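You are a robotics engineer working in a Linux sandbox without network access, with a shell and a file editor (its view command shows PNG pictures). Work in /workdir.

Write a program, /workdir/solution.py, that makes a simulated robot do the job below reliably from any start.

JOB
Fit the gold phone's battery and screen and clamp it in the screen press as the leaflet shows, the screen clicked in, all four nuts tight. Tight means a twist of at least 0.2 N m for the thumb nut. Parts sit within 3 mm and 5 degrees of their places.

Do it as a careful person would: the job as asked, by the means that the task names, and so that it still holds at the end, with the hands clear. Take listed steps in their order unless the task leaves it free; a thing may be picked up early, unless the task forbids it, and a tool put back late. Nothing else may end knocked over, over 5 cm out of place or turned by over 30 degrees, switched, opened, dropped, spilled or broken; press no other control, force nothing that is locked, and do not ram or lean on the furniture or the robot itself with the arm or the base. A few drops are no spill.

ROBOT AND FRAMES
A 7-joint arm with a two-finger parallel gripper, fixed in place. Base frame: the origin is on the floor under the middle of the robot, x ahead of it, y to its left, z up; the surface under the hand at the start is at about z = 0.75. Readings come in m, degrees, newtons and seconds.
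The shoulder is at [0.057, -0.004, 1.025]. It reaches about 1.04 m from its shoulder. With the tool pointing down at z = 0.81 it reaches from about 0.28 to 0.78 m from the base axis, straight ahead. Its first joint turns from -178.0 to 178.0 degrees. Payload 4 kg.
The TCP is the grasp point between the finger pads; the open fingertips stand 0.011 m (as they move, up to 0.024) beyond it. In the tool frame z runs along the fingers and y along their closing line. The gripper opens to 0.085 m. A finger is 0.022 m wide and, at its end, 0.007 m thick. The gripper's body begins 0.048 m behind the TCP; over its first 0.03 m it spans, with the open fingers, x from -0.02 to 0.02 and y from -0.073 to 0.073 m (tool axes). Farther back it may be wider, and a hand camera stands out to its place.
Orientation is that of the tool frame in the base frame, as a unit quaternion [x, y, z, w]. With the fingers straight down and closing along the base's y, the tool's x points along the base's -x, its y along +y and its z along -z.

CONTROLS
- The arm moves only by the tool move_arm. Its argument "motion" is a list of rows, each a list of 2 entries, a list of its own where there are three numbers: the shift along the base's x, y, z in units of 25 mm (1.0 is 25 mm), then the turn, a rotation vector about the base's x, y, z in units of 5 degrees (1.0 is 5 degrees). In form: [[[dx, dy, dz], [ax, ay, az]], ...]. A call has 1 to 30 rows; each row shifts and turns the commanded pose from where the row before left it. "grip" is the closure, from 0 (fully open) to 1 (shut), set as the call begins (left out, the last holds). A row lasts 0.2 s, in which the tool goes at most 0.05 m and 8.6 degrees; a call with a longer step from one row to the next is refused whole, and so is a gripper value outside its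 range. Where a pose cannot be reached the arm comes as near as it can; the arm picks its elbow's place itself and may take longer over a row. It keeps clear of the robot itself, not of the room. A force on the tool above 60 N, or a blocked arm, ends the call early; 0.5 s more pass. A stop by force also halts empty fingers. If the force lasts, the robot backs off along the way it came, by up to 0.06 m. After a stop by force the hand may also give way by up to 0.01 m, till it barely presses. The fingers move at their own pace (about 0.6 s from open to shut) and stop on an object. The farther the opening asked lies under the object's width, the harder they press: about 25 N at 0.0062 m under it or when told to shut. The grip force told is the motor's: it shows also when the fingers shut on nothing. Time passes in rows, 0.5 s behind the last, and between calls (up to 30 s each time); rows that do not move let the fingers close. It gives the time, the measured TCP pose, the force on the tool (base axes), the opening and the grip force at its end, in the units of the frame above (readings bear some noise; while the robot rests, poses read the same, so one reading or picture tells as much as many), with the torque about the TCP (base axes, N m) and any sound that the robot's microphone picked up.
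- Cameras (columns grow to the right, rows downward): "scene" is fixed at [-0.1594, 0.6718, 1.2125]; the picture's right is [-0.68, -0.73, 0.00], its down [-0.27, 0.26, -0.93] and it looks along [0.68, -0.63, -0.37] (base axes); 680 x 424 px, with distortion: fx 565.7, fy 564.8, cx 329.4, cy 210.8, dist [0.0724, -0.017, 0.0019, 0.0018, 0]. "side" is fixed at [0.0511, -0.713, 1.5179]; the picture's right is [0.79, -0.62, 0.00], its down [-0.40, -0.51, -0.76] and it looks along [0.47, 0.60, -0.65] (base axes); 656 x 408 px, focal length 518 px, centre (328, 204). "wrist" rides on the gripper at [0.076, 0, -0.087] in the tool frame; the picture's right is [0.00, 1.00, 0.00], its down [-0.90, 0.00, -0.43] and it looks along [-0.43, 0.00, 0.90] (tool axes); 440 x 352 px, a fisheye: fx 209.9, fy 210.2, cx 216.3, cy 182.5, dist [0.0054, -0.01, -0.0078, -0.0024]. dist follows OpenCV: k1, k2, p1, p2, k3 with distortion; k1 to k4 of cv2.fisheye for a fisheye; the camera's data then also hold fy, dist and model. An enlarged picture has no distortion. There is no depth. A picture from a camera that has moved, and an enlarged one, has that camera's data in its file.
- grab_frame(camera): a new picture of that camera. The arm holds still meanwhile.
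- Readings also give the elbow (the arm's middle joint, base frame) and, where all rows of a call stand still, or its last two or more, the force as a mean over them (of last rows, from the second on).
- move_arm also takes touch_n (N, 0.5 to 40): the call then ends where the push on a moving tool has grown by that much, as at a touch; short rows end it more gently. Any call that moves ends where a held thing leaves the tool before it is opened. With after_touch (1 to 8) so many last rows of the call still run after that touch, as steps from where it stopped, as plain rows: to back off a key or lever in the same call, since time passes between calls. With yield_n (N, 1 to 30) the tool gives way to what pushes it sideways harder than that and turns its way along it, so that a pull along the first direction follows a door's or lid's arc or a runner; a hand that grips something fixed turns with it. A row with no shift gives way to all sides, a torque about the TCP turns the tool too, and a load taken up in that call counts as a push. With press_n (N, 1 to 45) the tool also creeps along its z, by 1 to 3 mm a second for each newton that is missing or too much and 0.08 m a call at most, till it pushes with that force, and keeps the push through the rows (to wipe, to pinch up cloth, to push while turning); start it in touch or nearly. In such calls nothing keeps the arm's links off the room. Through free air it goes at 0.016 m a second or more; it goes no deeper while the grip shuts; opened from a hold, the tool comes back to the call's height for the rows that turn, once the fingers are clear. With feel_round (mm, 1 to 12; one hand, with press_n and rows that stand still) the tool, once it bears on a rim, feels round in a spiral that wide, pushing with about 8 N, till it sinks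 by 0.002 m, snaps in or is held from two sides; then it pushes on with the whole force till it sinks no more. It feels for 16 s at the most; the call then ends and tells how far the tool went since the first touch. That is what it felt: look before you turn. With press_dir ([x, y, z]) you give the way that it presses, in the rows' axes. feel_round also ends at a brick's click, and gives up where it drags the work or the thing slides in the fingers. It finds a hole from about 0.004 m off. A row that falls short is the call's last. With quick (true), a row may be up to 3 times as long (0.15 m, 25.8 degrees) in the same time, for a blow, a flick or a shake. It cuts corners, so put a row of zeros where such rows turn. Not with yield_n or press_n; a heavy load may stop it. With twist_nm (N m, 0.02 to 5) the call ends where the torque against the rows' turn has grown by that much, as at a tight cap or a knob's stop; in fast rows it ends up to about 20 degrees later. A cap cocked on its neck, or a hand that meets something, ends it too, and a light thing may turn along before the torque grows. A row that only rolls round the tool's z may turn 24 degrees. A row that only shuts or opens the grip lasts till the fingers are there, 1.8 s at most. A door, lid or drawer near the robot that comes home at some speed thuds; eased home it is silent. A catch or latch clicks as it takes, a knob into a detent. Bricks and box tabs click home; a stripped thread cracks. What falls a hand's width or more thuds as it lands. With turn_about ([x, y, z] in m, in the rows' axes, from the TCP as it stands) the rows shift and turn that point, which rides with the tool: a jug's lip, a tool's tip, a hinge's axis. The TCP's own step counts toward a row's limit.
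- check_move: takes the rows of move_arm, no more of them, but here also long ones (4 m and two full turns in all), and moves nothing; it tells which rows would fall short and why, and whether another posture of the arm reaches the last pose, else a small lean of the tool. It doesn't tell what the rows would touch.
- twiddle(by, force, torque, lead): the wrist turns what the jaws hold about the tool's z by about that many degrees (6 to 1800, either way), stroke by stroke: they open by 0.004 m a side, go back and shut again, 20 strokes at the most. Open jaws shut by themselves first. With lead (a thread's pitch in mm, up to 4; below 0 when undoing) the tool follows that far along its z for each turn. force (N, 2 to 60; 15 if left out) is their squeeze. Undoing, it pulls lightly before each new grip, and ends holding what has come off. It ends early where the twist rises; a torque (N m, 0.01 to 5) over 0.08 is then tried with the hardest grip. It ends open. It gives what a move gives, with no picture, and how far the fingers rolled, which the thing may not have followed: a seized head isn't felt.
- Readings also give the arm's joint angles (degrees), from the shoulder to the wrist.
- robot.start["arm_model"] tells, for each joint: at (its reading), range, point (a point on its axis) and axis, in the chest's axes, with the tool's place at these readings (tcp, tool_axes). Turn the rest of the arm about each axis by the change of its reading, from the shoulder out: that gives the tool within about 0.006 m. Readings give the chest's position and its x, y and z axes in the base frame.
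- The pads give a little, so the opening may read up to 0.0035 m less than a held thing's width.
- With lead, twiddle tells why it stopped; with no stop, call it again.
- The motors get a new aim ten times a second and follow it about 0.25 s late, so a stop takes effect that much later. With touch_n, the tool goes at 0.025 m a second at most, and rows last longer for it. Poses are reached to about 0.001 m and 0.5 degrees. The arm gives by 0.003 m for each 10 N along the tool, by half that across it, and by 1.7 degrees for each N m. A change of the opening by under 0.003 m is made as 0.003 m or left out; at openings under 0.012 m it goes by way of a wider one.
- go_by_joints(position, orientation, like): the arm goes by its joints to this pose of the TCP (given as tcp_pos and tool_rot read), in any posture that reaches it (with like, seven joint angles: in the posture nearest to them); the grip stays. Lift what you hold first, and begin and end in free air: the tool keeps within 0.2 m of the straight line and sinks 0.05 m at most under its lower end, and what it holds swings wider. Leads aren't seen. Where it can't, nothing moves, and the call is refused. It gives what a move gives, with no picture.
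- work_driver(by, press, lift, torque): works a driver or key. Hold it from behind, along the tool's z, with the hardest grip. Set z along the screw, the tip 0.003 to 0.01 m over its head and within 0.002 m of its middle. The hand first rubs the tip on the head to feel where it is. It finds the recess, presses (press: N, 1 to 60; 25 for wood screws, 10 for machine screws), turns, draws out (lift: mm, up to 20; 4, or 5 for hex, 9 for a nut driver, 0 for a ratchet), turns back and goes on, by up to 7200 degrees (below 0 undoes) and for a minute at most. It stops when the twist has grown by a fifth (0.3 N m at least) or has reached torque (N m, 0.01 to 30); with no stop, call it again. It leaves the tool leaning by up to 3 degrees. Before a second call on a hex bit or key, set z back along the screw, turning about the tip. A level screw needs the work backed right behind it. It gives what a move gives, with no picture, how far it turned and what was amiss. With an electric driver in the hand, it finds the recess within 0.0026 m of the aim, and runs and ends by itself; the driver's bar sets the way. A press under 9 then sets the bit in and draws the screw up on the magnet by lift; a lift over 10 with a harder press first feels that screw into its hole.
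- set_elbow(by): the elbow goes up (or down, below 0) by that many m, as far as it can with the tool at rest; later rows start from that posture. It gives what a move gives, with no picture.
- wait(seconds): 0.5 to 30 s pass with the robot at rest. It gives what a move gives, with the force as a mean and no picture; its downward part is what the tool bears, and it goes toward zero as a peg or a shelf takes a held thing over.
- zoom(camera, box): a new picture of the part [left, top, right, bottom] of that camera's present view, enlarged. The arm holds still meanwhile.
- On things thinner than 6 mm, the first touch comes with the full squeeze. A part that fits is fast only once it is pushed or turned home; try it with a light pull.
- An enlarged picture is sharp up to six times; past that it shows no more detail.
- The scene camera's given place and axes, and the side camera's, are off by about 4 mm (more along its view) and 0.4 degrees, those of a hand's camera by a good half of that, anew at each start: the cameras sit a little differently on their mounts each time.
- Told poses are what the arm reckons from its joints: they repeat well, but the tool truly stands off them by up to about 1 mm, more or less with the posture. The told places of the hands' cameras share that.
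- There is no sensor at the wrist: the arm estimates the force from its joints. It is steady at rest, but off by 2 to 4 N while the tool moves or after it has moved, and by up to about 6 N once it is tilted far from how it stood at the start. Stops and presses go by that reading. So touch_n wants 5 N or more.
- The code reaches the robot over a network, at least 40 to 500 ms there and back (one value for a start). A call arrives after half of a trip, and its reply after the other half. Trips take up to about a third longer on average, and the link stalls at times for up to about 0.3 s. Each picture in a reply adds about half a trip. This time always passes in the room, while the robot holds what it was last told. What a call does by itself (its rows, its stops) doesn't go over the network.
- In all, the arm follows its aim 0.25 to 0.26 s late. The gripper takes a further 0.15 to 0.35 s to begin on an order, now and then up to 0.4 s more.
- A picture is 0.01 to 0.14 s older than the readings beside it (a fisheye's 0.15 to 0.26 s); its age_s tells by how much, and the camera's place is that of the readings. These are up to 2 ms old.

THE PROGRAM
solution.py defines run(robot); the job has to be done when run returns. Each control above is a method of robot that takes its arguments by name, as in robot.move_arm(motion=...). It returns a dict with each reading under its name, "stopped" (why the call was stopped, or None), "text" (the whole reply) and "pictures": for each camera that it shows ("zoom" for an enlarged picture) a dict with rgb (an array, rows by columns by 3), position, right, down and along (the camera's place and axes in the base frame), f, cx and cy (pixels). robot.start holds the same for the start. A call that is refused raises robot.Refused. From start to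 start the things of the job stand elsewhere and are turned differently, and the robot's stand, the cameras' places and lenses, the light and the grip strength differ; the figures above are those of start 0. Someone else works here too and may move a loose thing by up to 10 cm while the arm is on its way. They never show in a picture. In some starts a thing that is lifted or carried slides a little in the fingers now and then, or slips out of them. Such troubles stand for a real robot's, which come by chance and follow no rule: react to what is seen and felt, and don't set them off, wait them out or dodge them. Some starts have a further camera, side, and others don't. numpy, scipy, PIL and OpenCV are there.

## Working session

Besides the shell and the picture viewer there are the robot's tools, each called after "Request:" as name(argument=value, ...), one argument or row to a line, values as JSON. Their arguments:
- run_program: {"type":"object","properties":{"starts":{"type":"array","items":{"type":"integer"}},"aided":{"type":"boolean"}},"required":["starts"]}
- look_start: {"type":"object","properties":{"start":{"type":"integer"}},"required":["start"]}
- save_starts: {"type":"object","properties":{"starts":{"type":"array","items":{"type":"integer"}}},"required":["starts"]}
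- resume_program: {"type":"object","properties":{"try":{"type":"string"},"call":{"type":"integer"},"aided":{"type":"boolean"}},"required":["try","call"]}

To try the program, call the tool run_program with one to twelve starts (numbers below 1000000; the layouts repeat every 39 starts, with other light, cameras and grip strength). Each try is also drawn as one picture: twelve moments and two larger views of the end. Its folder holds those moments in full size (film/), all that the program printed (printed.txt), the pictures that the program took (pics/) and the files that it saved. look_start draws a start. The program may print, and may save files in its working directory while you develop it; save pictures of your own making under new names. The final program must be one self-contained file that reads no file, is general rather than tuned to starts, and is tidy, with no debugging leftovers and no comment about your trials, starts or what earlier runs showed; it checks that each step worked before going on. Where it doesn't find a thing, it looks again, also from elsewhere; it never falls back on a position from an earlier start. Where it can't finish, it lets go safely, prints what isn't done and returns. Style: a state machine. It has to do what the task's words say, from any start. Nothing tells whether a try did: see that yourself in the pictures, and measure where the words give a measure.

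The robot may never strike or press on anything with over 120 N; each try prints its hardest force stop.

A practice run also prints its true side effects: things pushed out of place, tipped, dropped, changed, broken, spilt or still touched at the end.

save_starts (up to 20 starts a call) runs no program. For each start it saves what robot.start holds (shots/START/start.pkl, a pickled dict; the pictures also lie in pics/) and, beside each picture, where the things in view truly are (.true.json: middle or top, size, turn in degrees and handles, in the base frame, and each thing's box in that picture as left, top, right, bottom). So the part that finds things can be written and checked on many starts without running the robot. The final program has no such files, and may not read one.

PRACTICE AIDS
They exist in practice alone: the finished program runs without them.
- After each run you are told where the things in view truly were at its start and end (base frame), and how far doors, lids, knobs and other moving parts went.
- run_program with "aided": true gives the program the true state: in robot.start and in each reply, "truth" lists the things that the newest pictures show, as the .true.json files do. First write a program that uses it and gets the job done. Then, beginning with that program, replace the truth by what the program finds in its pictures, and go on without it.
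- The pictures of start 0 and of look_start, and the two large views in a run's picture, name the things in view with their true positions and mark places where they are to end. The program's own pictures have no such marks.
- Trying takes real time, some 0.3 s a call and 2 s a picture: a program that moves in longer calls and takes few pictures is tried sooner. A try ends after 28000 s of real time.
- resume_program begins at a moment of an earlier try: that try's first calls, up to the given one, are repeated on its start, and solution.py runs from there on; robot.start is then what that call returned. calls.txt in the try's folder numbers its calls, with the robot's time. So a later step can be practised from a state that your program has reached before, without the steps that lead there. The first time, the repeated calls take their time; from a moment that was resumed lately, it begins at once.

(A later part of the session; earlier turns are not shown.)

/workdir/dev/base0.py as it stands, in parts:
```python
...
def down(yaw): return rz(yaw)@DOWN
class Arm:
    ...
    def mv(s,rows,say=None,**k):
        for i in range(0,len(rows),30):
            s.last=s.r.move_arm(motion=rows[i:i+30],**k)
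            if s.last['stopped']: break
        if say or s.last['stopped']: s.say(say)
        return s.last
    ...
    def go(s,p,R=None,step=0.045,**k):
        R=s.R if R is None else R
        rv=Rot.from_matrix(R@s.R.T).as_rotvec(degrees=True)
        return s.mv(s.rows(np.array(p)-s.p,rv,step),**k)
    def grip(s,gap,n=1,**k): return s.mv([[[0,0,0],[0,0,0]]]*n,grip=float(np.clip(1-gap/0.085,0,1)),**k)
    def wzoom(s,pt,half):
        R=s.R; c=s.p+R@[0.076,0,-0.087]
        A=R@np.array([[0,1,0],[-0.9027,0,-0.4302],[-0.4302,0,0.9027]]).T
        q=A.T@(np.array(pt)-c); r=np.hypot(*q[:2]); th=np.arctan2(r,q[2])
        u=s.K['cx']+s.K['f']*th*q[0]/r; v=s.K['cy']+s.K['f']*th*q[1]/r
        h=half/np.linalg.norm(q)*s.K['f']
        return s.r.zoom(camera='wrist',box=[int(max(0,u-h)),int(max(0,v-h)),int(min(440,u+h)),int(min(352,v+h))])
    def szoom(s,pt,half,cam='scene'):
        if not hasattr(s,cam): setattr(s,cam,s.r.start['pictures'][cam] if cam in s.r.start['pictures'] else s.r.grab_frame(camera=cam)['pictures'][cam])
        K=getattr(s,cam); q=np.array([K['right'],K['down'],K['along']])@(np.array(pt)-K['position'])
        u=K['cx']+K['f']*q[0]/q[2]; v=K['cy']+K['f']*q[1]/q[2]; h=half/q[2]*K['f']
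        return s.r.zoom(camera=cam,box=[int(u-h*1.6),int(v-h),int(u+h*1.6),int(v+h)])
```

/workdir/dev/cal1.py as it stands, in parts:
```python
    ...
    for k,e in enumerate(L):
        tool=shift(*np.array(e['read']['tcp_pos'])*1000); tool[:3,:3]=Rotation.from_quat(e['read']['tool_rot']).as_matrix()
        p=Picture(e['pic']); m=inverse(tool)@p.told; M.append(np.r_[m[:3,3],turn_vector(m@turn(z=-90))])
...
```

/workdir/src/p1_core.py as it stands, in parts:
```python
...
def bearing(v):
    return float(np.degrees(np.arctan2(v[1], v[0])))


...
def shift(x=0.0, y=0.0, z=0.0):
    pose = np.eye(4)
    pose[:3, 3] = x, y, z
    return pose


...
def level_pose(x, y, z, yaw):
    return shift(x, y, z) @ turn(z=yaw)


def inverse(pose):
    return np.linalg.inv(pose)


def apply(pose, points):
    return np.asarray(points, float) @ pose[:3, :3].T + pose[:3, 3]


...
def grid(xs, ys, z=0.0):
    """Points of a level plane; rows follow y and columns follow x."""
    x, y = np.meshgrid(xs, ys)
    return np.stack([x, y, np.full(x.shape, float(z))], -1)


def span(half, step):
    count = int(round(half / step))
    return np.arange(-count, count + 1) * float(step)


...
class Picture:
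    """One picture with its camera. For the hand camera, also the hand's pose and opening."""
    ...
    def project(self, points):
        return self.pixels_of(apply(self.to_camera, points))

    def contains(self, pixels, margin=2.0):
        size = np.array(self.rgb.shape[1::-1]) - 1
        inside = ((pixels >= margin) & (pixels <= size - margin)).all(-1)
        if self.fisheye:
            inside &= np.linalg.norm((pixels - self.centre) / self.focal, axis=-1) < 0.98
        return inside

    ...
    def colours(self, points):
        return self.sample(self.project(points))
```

View /workdir/pics/a.png

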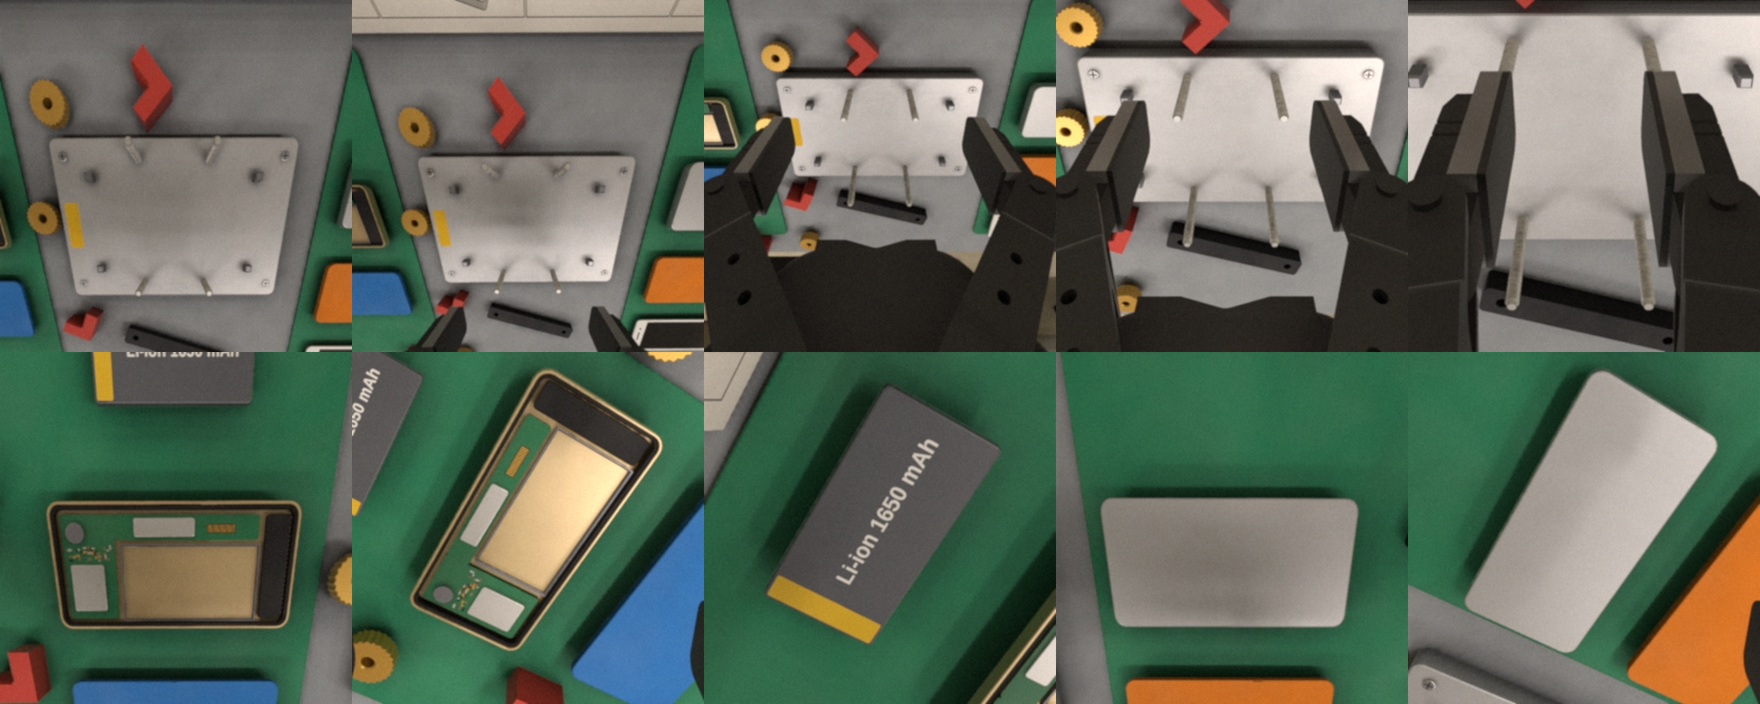

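```bash
cd /workdir
cat > dev/e5.py <<'E'
def run(robot):
    a=Arm(robot); Z=[[[0,0,0],[0,0,0]]]; log=[]
    def keep(tag,r,name='zoom'): log.append(dict(tag=tag,pic=r['pictures'][name],read={k:v for k,v in a.last.items() if k not in('pictures','truth')}))
    c=robot.start['pictures']['scene']['position']; P=np.array([0.42,0.15,1.15]); d=c-P; az=np.degrees(np.arctan2(d[1],d[0]))
    for y in (az-180,az-270):
        a.go(P,down(y))
        for g in (0.085,0.06,0.03,0.0) if y==az-180 else (0.03,):
            a.grip(g); a.mv(Z); keep('hand',a.szoom(P+[0,0,0.04],0.085))
        keep('hand',a.szoom(P+[0,0,0.12],0.17))
    a.grip(0.085)
    a.go([0.5,0,1.0],down(180))
    for p,t in [((0.45,0,1.05),25),((0.55,0.24,0.96),10),((0.55,-0.02,0.96),10),((0.55,-0.28,0.96),10)]:
        a.go(p,Rot.from_euler('y',-t,degrees=True).as_matrix()@down(180)); a.mv(Z); keep('wide',robot.grab_frame(camera='wrist'),'wrist')
    for tag,pt,h in [('stop',[0.475,0.016,0.762],0.03),('nut',[0.476,-0.074,0.758],0.025),('bar',[0.406,-0.353,0.759],0.075),('peg',[0.545,-0.075,0.785],0.045)]:
        for off in [(0.02,0.05),(0.02,-0.05),(-0.04,0.0),(0.1,0)]:
            a.go([pt[0]-0.076+off[0],pt[1]+off[1],0.85],down(180)); a.mv(Z); keep(tag,a.wzoom(pt,h))
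        keep(tag+'s',a.szoom(pt,h))
    pickle.dump(log,open('log.pkl','wb'))
E
cat dev/base0.py dev/e5.py > solution.py
python3 - <<'E'
import pickle
exec(open('src/p1_core.py').read())
np.set_printoptions(precision=1,suppress=True)
d=pickle.load(open('shots/0/start.pkl','rb'))['pictures']; a,b=Picture(d['scene']),Picture(d['side'])
T=level_pose(585.5,-25,764,90)
for u,v in [((147,91),(367,33)),((326,67),(515,102)),((356,201),(445,238))]:
    x=least_squares(lambda P:np.r_[a.project(P)-u,b.project(P)-v],[700,0,800]); print(x.x,x.fun,apply(inverse(T),x.x))
for u in [(197,252)]:
    x=least_squares(lambda P:a.project([*P,750])-u,[700,0]); print(x.x)
for u in [(237,375),(535,222)]:
    x=least_squares(lambda P:a.project([*P,750])-u,[700,0]); print('table',x.x)
for u in [(355,397),(567,242)]:
    x=least_squares(lambda P:b.project([*P,750])-u,[700,0]); print('table',x.x)
E
```

```text
[ 869.3  180.4 1016.8] [ 0.  0.  0. -0.] [ 205.4 -283.8  252.8]
[ 848.2 -257.6 1029.4] [-1.3 -2.4 -0.3  2.2] [-232.6 -262.7  265.4]
[ 733.8 -244.4  729.1] [-2.8 -3.5 -1.4  3.7] [-219.4 -148.3  -34.9]
[692.  207.1]
table [349.7 354.2]
table [ 339.3 -375.5]
table [ 345.  -407.6]
table [ 918.3 -416.2]
```

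Request:
run_program(
  starts=[0],
  aided=true,
)

```text
start 0: the program crashed; ended at 4 s after 4 calls; force stops 0; side effects: none; picture: runs/007_start0/film.png
truly, at the start (base frame, m): corner stop middle [0.489, 0.321, 0.765], turned 130.0 degrees; corner stop middle [0.417, -0.015, 0.762], turned 16.0 degrees; corner stop middle [0.683, 0.056, 0.762], turned -142.0 degrees; corner stop middle [0.475, 0.016, 0.762], turned -90.0 degrees; silicone pad middle [0.506, 0.185, 0.763], turned -90.0 degrees; phone body middle [0.594, 0.185, 0.765], turned -90.0 degrees; slim battery middle [0.676, 0.185, 0.763], turned -90.0 degrees; rubber cushion middle [0.522, -0.23, 0.764], turned -90.0 degrees; pressure plate middle [0.61, -0.23, 0.765], turned -90.0 degrees; clamp bar middle [0.406, -0.353, 0.759], turned -134.0 degrees; clamp bar middle [0.712, -0.385, 0.758], turned -129.0 degrees; phone screen middle [0.436, -0.23, 0.762], turned -90.0 degrees; thumb nut middle [0.579, 0.341, 0.758], turned -51.0 degrees; thumb nut middle [0.476, -0.074, 0.758], turned 59.0 degrees; thumb nut middle [0.379, 0.318, 0.758], turned 15.0 degrees; thumb nut middle [0.65, 0.256, 0.761], turned 176.0 degrees
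truly, at the end (base frame, m): corner stop middle [0.489, 0.321, 0.765], turned 130.0 degrees; corner stop middle [0.417, -0.015, 0.762], turned 16.0 degrees; corner stop middle [0.683, 0.056, 0.762], turned -142.0 degrees; corner stop middle [0.475, 0.016, 0.762], turned -90.0 degrees; silicone pad middle [0.506, 0.185, 0.763], turned -90.0 degrees; phone body middle [0.594, 0.185, 0.765], turned -90.0 degrees; slim battery middle [0.676, 0.185, 0.763], turned -90.0 degrees; rubber cushion middle [0.522, -0.23, 0.764], turned -90.0 degrees; pressure plate middle [0.61, -0.23, 0.765], turned -90.0 degrees; clamp bar middle [0.406, -0.353, 0.759], turned -134.0 degrees; clamp bar middle [0.712, -0.385, 0.758], turned -129.0 degrees; phone screen middle [0.436, -0.23, 0.762], turned -90.0 degrees; thumb nut middle [0.579, 0.341, 0.758], turned -51.0 degrees; thumb nut middle [0.476, -0.074, 0.758], turned 59.0 degrees; thumb nut middle [0.379, 0.318, 0.758], turned 15.0 degrees; thumb nut middle [0.65, 0.256, 0.761], turned 176.0 degrees
Traceback (most recent call last):
  File "solution.py", line 55, in run
    a.grip(g); a.mv(Z); keep('hand',a.szoom(P+[0,0,0.04],0.085))
                                    ~~~~~~~^^^^^^^^^^^^^^^^^^^^
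  File "solution.py", line 47, in szoom
    return s.r.zoom(camera=cam,box=[int(u-h*1.6),int(v-h),int(u+h*1.6),int(v+h)])
           ~~~~~~~~^^^^^^^^^^^^^^^^^^^^^^^^^^^^^^^^^^^^^^^^^^^^^^^^^^^^^^^^^^^^^^
Refused: -64 is not a number from 0 to 424
```

```bash
cd /workdir; python3 - <<'E'
import pickle
exec(open('src/p1_core.py').read())
L=pickle.load(open('runs/007_start0/log.pkl','rb'))
out=[]
for k,e in enumerate([e for e in L if e['tag']=='hand']):
    tool=shift(*np.array(e['read']['tcp_pos'])*1000); tool[:3,:3]=Rotation.from_quat(e['read']['tool_rot']).as_matrix()
    p=Picture(e['pic']); big=k in(4,6); st=0.8 if big else 0.36
    us=span(st*220,st)+(30 if k==5 else 0); zs=np.arange(-440,1)*st+36
    U,Z=np.meshgrid(us,zs); P=np.stack([0*U,U,Z] if k<5 else [U,0*U,Z],-1)
    o=(255*(p.colours(apply(tool,P))/255)**.55).astype('u1').copy()
    for u in range(-200,201,20 if big else 10):
        for z in range(-320,41,20 if big else 10):
            cv2.circle(o,(int(round((u-us[0])/st)),int(round((z-zs[0])/st))),1,(255,0,0) if u==0 or z==0 else (0,255,255),-1)
    out.append(o)
e=[e for e in L if e['tag']=='nuts'][0]; out.append(cv2.resize(e['pic']['rgb'][:,130:550],(441,441)))
cv2.imwrite('pics/a.png',np.vstack([np.hstack(out[:4]),np.hstack(out[4:])])[...,::-1])
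T=level_pose(585.5,-25,764,90); o=[]
for e in [e for e in L if e['tag']=='wide']:
    p=Picture(e['pic']); G=apply(T,grid(span(550,1.25),span(330,1.25),-14)); im=(p.colours(G)*p.contains(p.project(G))[...,None]).astype('u1')
    for u in range(-500,501,100):
        for v in range(-300,301,100): cv2.circle(im,(int((u+550)/1.25),int((v+330)/1.25)),2,(255,0,255),-1)
    o.append(im)
cv2.imwrite('pics/b.png',np.vstack([np.hstack(o[:2]),np.hstack(o[2:])])[...,::-1])
E
```

```text
Traceback (most recent call last):
  File "<stdin>", line 3, in <module>
FileNotFoundError: [Errno 2] No such file or directory: 'runs/007_start0/log.pkl'
```

View /workdir/pics/a.png

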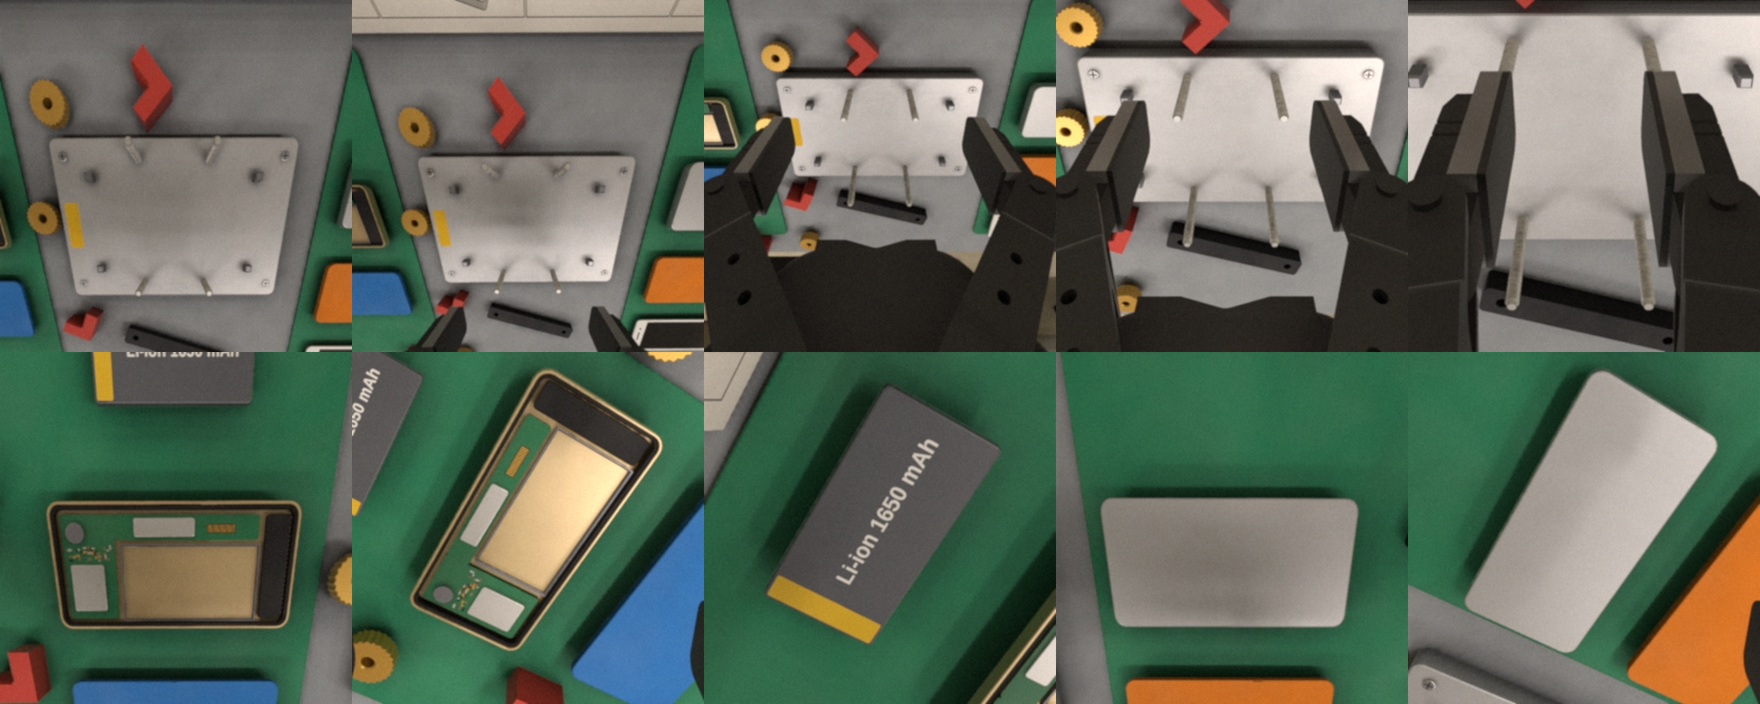

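View /workdir/pics/b.png

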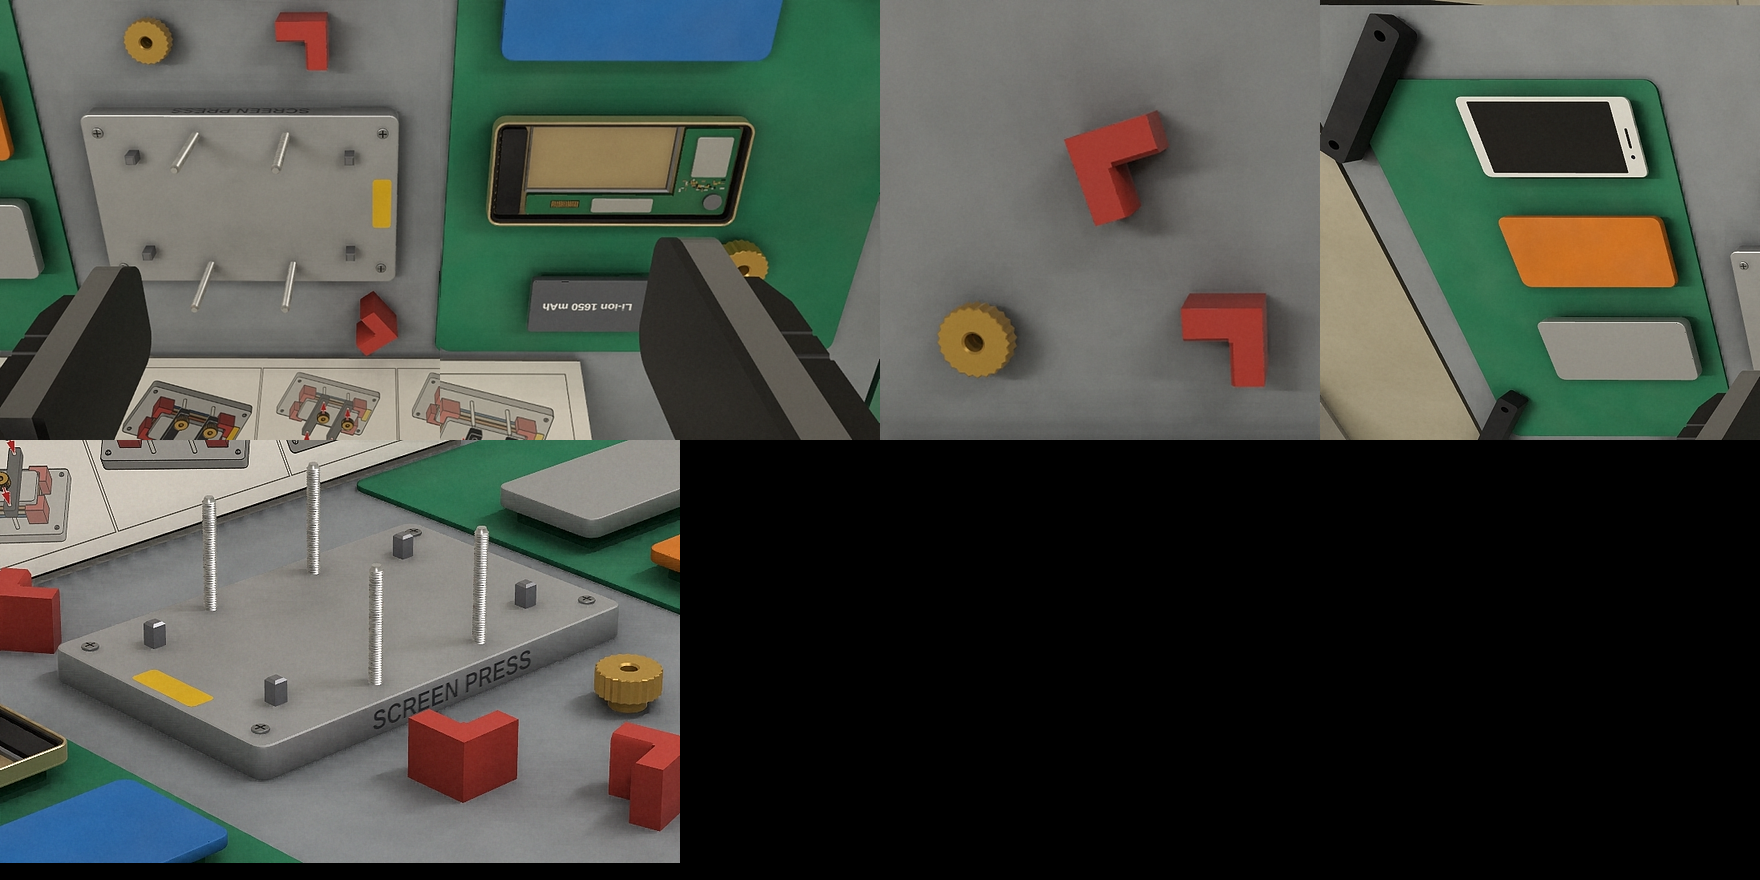

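```bash
cd /workdir; sed -i 's/P=np.array(\[0.42,0.15,1.15\])/P=np.array([0.45,0.10,0.86])/; s/a.go(P,down(y))/a.go(P,Rot.from_rotvec(np.cross(d,[0,0,1])\/np.hypot(*d[:2])*np.arctan2(d[2],np.hypot(*d[:2]))).as_matrix()@down(y))/; s/P+\[0,0,0.12\],0.17/P+[0,0,0.1],0.15/' dev/e5.py; cat dev/base0.py dev/e5.py > solution.py
cat > dev/v5.py <<'E'
import pickle
exec(open('src/p1_core.py').read())
L=pickle.load(open('runs/008_start0/log.pkl','rb'))
out=[]
for k,e in enumerate([e for e in L if e['tag']=='hand']):
    tool=shift(*np.array(e['read']['tcp_pos'])*1000); tool[:3,:3]=Rotation.from_quat(e['read']['tool_rot']).as_matrix()
    p=Picture(e['pic']); big=k in(4,6); st=0.8 if big else 0.36
    us=span(st*220,st)+(30 if k==5 else 0); zs=np.arange(-440,1)*st+36
    U,Z=np.meshgrid(us,zs); P=np.stack([0*U,U,Z] if k<5 else [U,0*U,Z],-1)
    o=(255*(p.colours(apply(tool,P))/255)**.55).astype('u1').copy()
    for u in range(-200,201,20 if big else 10):
        for z in range(-320,41,20 if big else 10):
            cv2.circle(o,(int(round((u-us[0])/st)),int(round((z-zs[0])/st))),1,(255,0,0) if u==0 or z==0 else (0,255,255),-1)
    out.append(o)
e=[e for e in L if e['tag']=='nuts'][0]; out.append(cv2.resize(e['pic']['rgb'][:,130:550],(441,441)))
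cv2.imwrite('pics/a.png',np.vstack([np.hstack(out[:4]),np.hstack(out[4:])])[...,::-1])
T=level_pose(585.5,-25,764,90); o=[]
for e in [e for e in L if e['tag']=='wide']:
    p=Picture(e['pic']); G=apply(T,grid(span(550,1.25),span(330,1.25),-14)); im=(p.colours(G)*p.contains(p.project(G))[...,None]).astype('u1')
    for u in range(-500,501,100):
        for v in range(-300,301,100): cv2.circle(im,(int((u+550)/1.25),int((v+330)/1.25)),2,(255,0,255),-1)
    o.append(im)
cv2.imwrite('pics/b.png',np.vstack([np.hstack(o[:2]),np.hstack(o[2:])])[...,::-1])
E
rm pics/a.png pics/b.png
```

```text
(no output)
```

Request:
run_program(
  starts=[0],
  aided=true,
)

```text
start 0: the program ran to its end; ended at 71 s after 85 calls; force stops 0; side effects: none; picture: runs/008_start0/film.png
truly, at the start (base frame, m): corner stop middle [0.489, 0.321, 0.765], turned 130.0 degrees; corner stop middle [0.417, -0.015, 0.762], turned 16.0 degrees; corner stop middle [0.683, 0.056, 0.762], turned -142.0 degrees; corner stop middle [0.475, 0.016, 0.762], turned -90.0 degrees; silicone pad middle [0.506, 0.185, 0.763], turned -90.0 degrees; phone body middle [0.594, 0.185, 0.765], turned -90.0 degrees; slim battery middle [0.676, 0.185, 0.763], turned -90.0 degrees; rubber cushion middle [0.522, -0.23, 0.764], turned -90.0 degrees; pressure plate middle [0.61, -0.23, 0.765], turned -90.0 degrees; clamp bar middle [0.406, -0.353, 0.759], turned -134.0 degrees; clamp bar middle [0.712, -0.385, 0.758], turned -129.0 degrees; phone screen middle [0.436, -0.23, 0.762], turned -90.0 degrees; thumb nut middle [0.579, 0.341, 0.758], turned -51.0 degrees; thumb nut middle [0.476, -0.074, 0.758], turned 59.0 degrees; thumb nut middle [0.379, 0.318, 0.758], turned 15.0 degrees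; thumb nut middle [0.65, 0.256, 0.761], turned 176.0 degrees
truly, at the end (base frame, m): corner stop middle [0.489, 0.321, 0.765], turned 130.0 degrees; corner stop middle [0.417, -0.015, 0.762], turned 16.0 degrees; corner stop middle [0.683, 0.056, 0.762], turned -142.0 degrees; corner stop middle [0.475, 0.016, 0.762], turned -90.0 degrees; silicone pad middle [0.506, 0.185, 0.763], turned -90.0 degrees; phone body middle [0.594, 0.185, 0.765], turned -90.0 degrees; slim battery middle [0.676, 0.185, 0.763], turned -90.0 degrees; rubber cushion middle [0.522, -0.23, 0.764], turned -90.0 degrees; pressure plate middle [0.61, -0.23, 0.765], turned -90.0 degrees; clamp bar middle [0.406, -0.353, 0.759], turned -134.0 degrees; clamp bar middle [0.712, -0.385, 0.758], turned -129.0 degrees; phone screen middle [0.436, -0.23, 0.762], turned -90.0 degrees; thumb nut middle [0.579, 0.341, 0.758], turned -51.0 degrees; thumb nut middle [0.476, -0.074, 0.758], turned 59.0 degrees; thumb nut middle [0.379, 0.318, 0.758], turned 15.0 degrees; thumb nut middle [0.65, 0.256, 0.761], turned 176.0 degrees
```

```bash
cd /workdir; python3 dev/v5.py
```

```text
(no output)
```

View /workdir/pics/a.png

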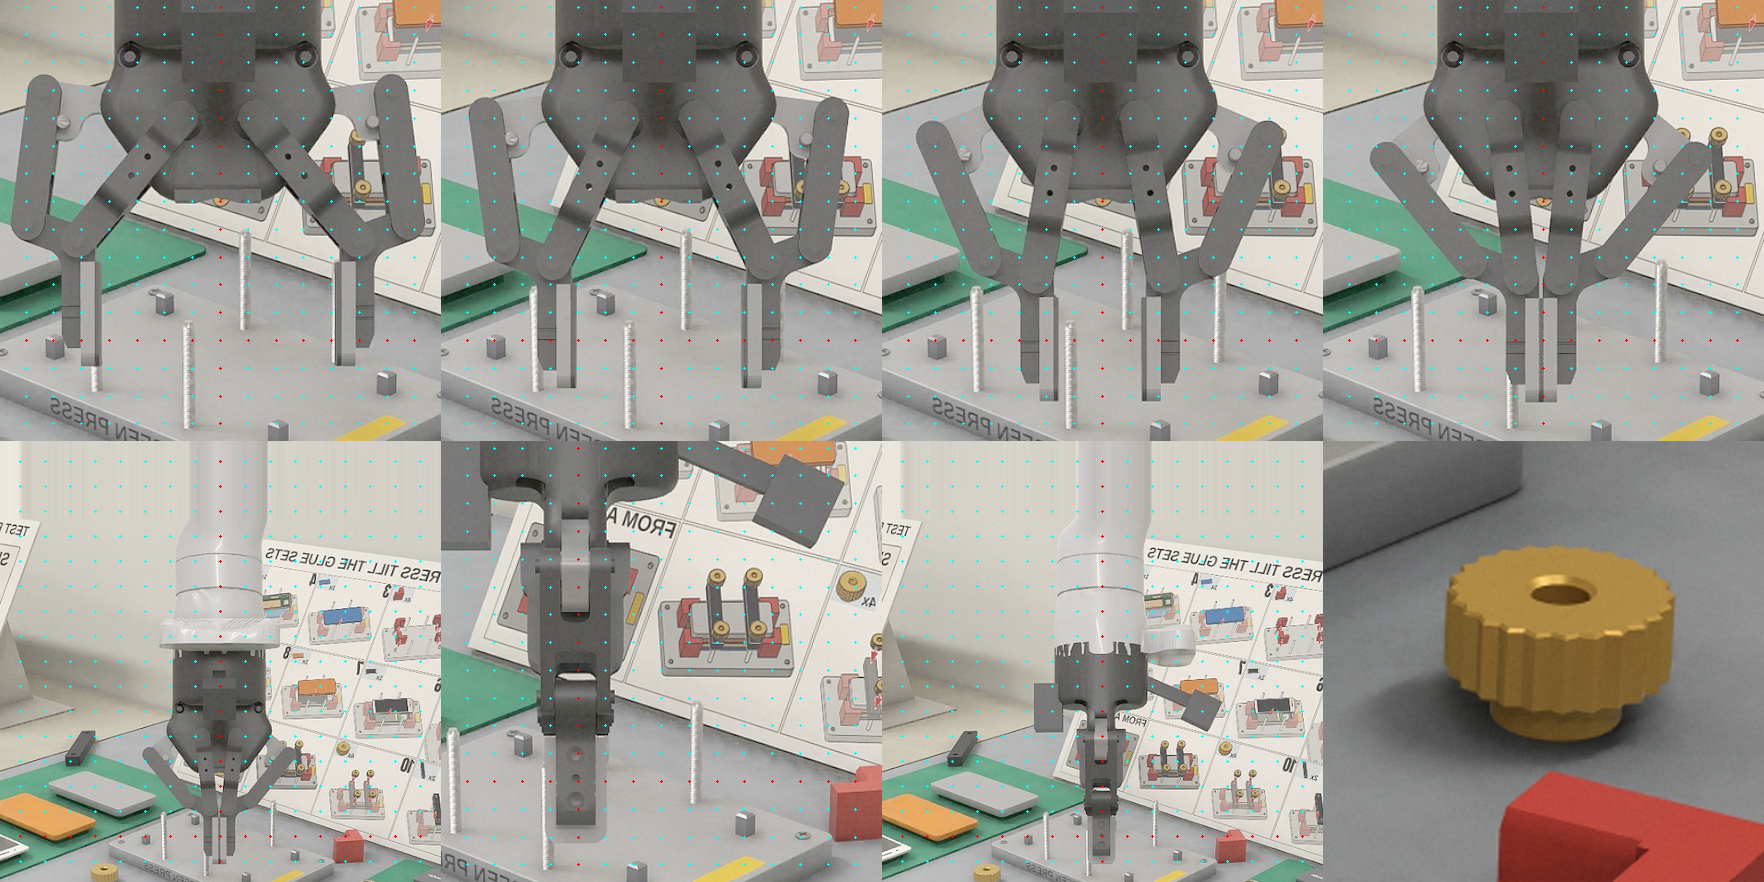

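View /workdir/pics/b.png

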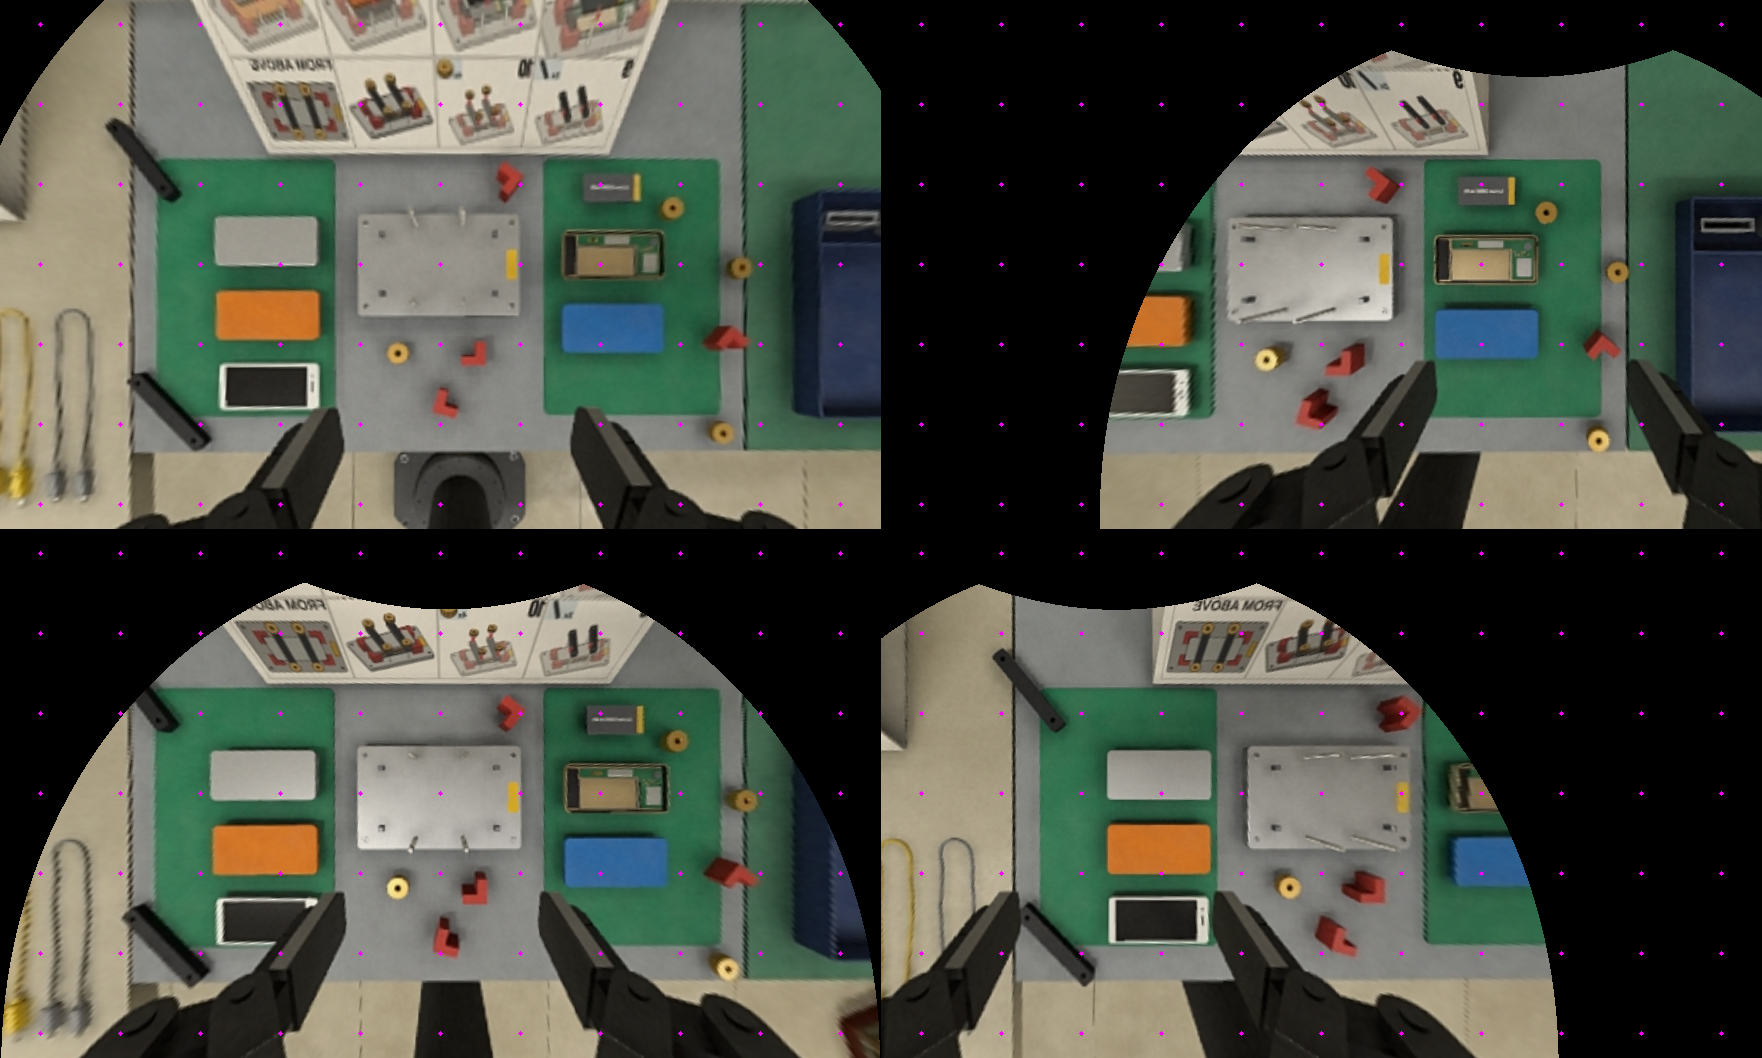

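```bash
cd /workdir
cat > dev/util.py <<'E'
import pickle,json,glob,sys,time
np.set_printoptions(precision=2,suppress=True,linewidth=200)
def truth(s):
    T={}
    for f in glob.glob(f'shots/{s}/pics/*.true.json'):
        for t in json.load(open(f))['things']: T[(t['name'],tuple(t['centre']))]=t
    T=list(T.values()); g={t['name']:np.array(t['centre'])*1000 for t in T}
    yaw=bearing(g['slim battery']-g['silicone pad'])
    return T,level_pose(*g['silicone pad'][:2],764,yaw)@level_pose(80,-210,0,90)
def tool_of(read):
    tool=shift(*np.array(read['tcp_pos'])*1000); tool[:3,:3]=Rotation.from_quat(read['tool_rot']).as_matrix(); return tool
def sheet(ims,cols,out='pics/a.png',size=None):
    ims=[np.clip(i,0,255).astype('u1') for i in ims]
    if size: ims=[cv2.resize(i,(size,int(size*i.shape[0]/i.shape[1])),interpolation=cv2.INTER_AREA) for i in ims]
    H=max(i.shape[0] for i in ims); W=max(i.shape[1] for i in ims)
    ims=[np.pad(i,((0,H-i.shape[0]),(0,W-i.shape[1]),(0,0))) for i in ims]; ims+=[ims[0]*0]*(-len(ims)%cols)
    cv2.imwrite(out,np.vstack([np.hstack(ims[i:i+cols]) for i in range(0,len(ims),cols)])[...,::-1])
E
python3 - <<'E'
exec(open('src/p1_core.py').read()); exec(open('dev/util.py').read())
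from collections import defaultdict
D=defaultdict(list)
for s in range(20):
    T,P=truth(s); p=Picture(pickle.load(open(f'shots/{s}/start.pkl','rb'))['pictures']['wrist'])
    def col(pose,x,y,z,h=2):
        G=apply(pose,grid(span(h,1)+x,span(h,1)+y,z)); uv=p.project(G)
        if not p.contains(uv).all() or uv[...,1].max()>208: return None
        return np.median(p.colours(G).reshape(-1,3),0)
    w=col(P,0,150,-14,60); D['table'].append(w)
    def add(n,c):
        if c is not None: D[n].append(c/w*128)
    add('label',col(P,88,0,0)); add('press',col(P,0,0,0,10)); add('mat',col(P,320,20,-11,15))
    for t in T:
        Q=level_pose(*np.array(t['centre'][:2])*1000,t['foot_top_z'][1]*1000,t['yaw']+180); n=t['name']
        add(n,col(Q,*{'corner stop':(-8,-8),'thumb nut':(8,0)}.get(n,(0,0)),0,1) if n!='corner stop' else col(Q,0,0,-8,8))
for n,v in D.items():
    v=np.array(v); f=np.c_[v[:,1]/v[:,0],v[:,2]/v[:,0],v.max(1)]; print(n,len(v),*[np.percentile(f[:,i],[3,50,97]) for i in range(3)])
E
```

```text
Traceback (most recent call last):
  File "<stdin>", line 16, in <module>
  File "<stdin>", line 12, in add
TypeError: unsupported operand type(s) for /: 'float' and 'NoneType'
```

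```bash
cd /workdir; python3 - <<'E'
exec(open('src/p1_core.py').read()); exec(open('dev/util.py').read())
from collections import defaultdict
D=defaultdict(list)
for s in range(20):
    T,P=truth(s); p=Picture(pickle.load(open(f'shots/{s}/start.pkl','rb'))['pictures']['wrist'])
    def col(pose,x,y,z,h=2):
        G=apply(pose,grid(span(h,1)+x,span(h,1)+y,z)); uv=p.project(G)
        if h<50 and (not p.contains(uv).all() or uv[...,1].max()>208): return None
        return np.median(p.colours(G).reshape(-1,3),0)
    w=col(P,0,150,-14,60); D['table'].append(w)
    def add(n,c):
        if c is not None: D[n].append(c/w*128)
    add('label',col(P,88,0,0)); add('press',col(P,0,0,0,10)); add('mat',col(P,320,20,-11,15))
    for t in T:
        Q=level_pose(*np.array(t['centre'][:2])*1000,t['foot_top_z'][1]*1000,t['yaw']+180); n=t['name']
        add(n,col(Q,*{'corner stop':(-8,-8),'thumb nut':(8,0)}.get(n,(0,0)),0,1) if n!='corner stop' else col(Q,0,0,-8,8))
for n,v in D.items():
    v=np.array(v); f=np.c_[v[:,1]/v[:,0],v[:,2]/v[:,0],v.max(1)]; print(n,len(v),*[np.percentile(f[:,i],[3,50,97]) for i in range(3)])
E
```

```text
table 20 [0.96 1.   1.11] [0.91 1.01 1.16] [103.5  131.54 160.39]
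label 9 [0.8  0.81 0.93] [0.2  0.26 0.71] [147.88 196.64 202.09]
press 7 [0.97 0.98 1.01] [0.94 0.95 0.98] [138.45 144.03 149.81]
mat 10 [1.96 2.27 2.39] [1.3  1.64 1.71] [ 95.93 106.94 122.86]
corner stop 59 [0.31 0.42 0.54] [0.26 0.36 0.5 ] [ 97.32 150.49 172.76]
silicone pad 17 [2.1  2.21 2.35] [3.28 3.5  3.79] [151.03 159.91 178.8 ]
phone body 8 [0.85 0.86 0.89] [0.59 0.62 0.64] [141.69 150.02 174.11]
rubber cushion 15 [0.54 0.56 0.59] [0.18 0.19 0.21] [185.7  196.28 211.46]
pressure plate 6 [0.96 0.98 1.02] [0.94 0.94 0.98] [126.06 138.27 150.39]
clamp bar 18 [0.96 0.99 1.05] [0.86 0.99 1.03] [29.98 44.57 71.72]
phone screen 18 [0.93 0.96 1.01] [0.84 0.88 0.95] [27.89 37.38 59.91]
thumb nut 55 [0.76 0.81 1.  ] [0.36 0.43 0.61] [123.29 155.16 189.54]
slim battery 3 [0.99 1.   1.01] [0.97 0.97 1.  ] [ 85.65  95.95 145.6 ]
```

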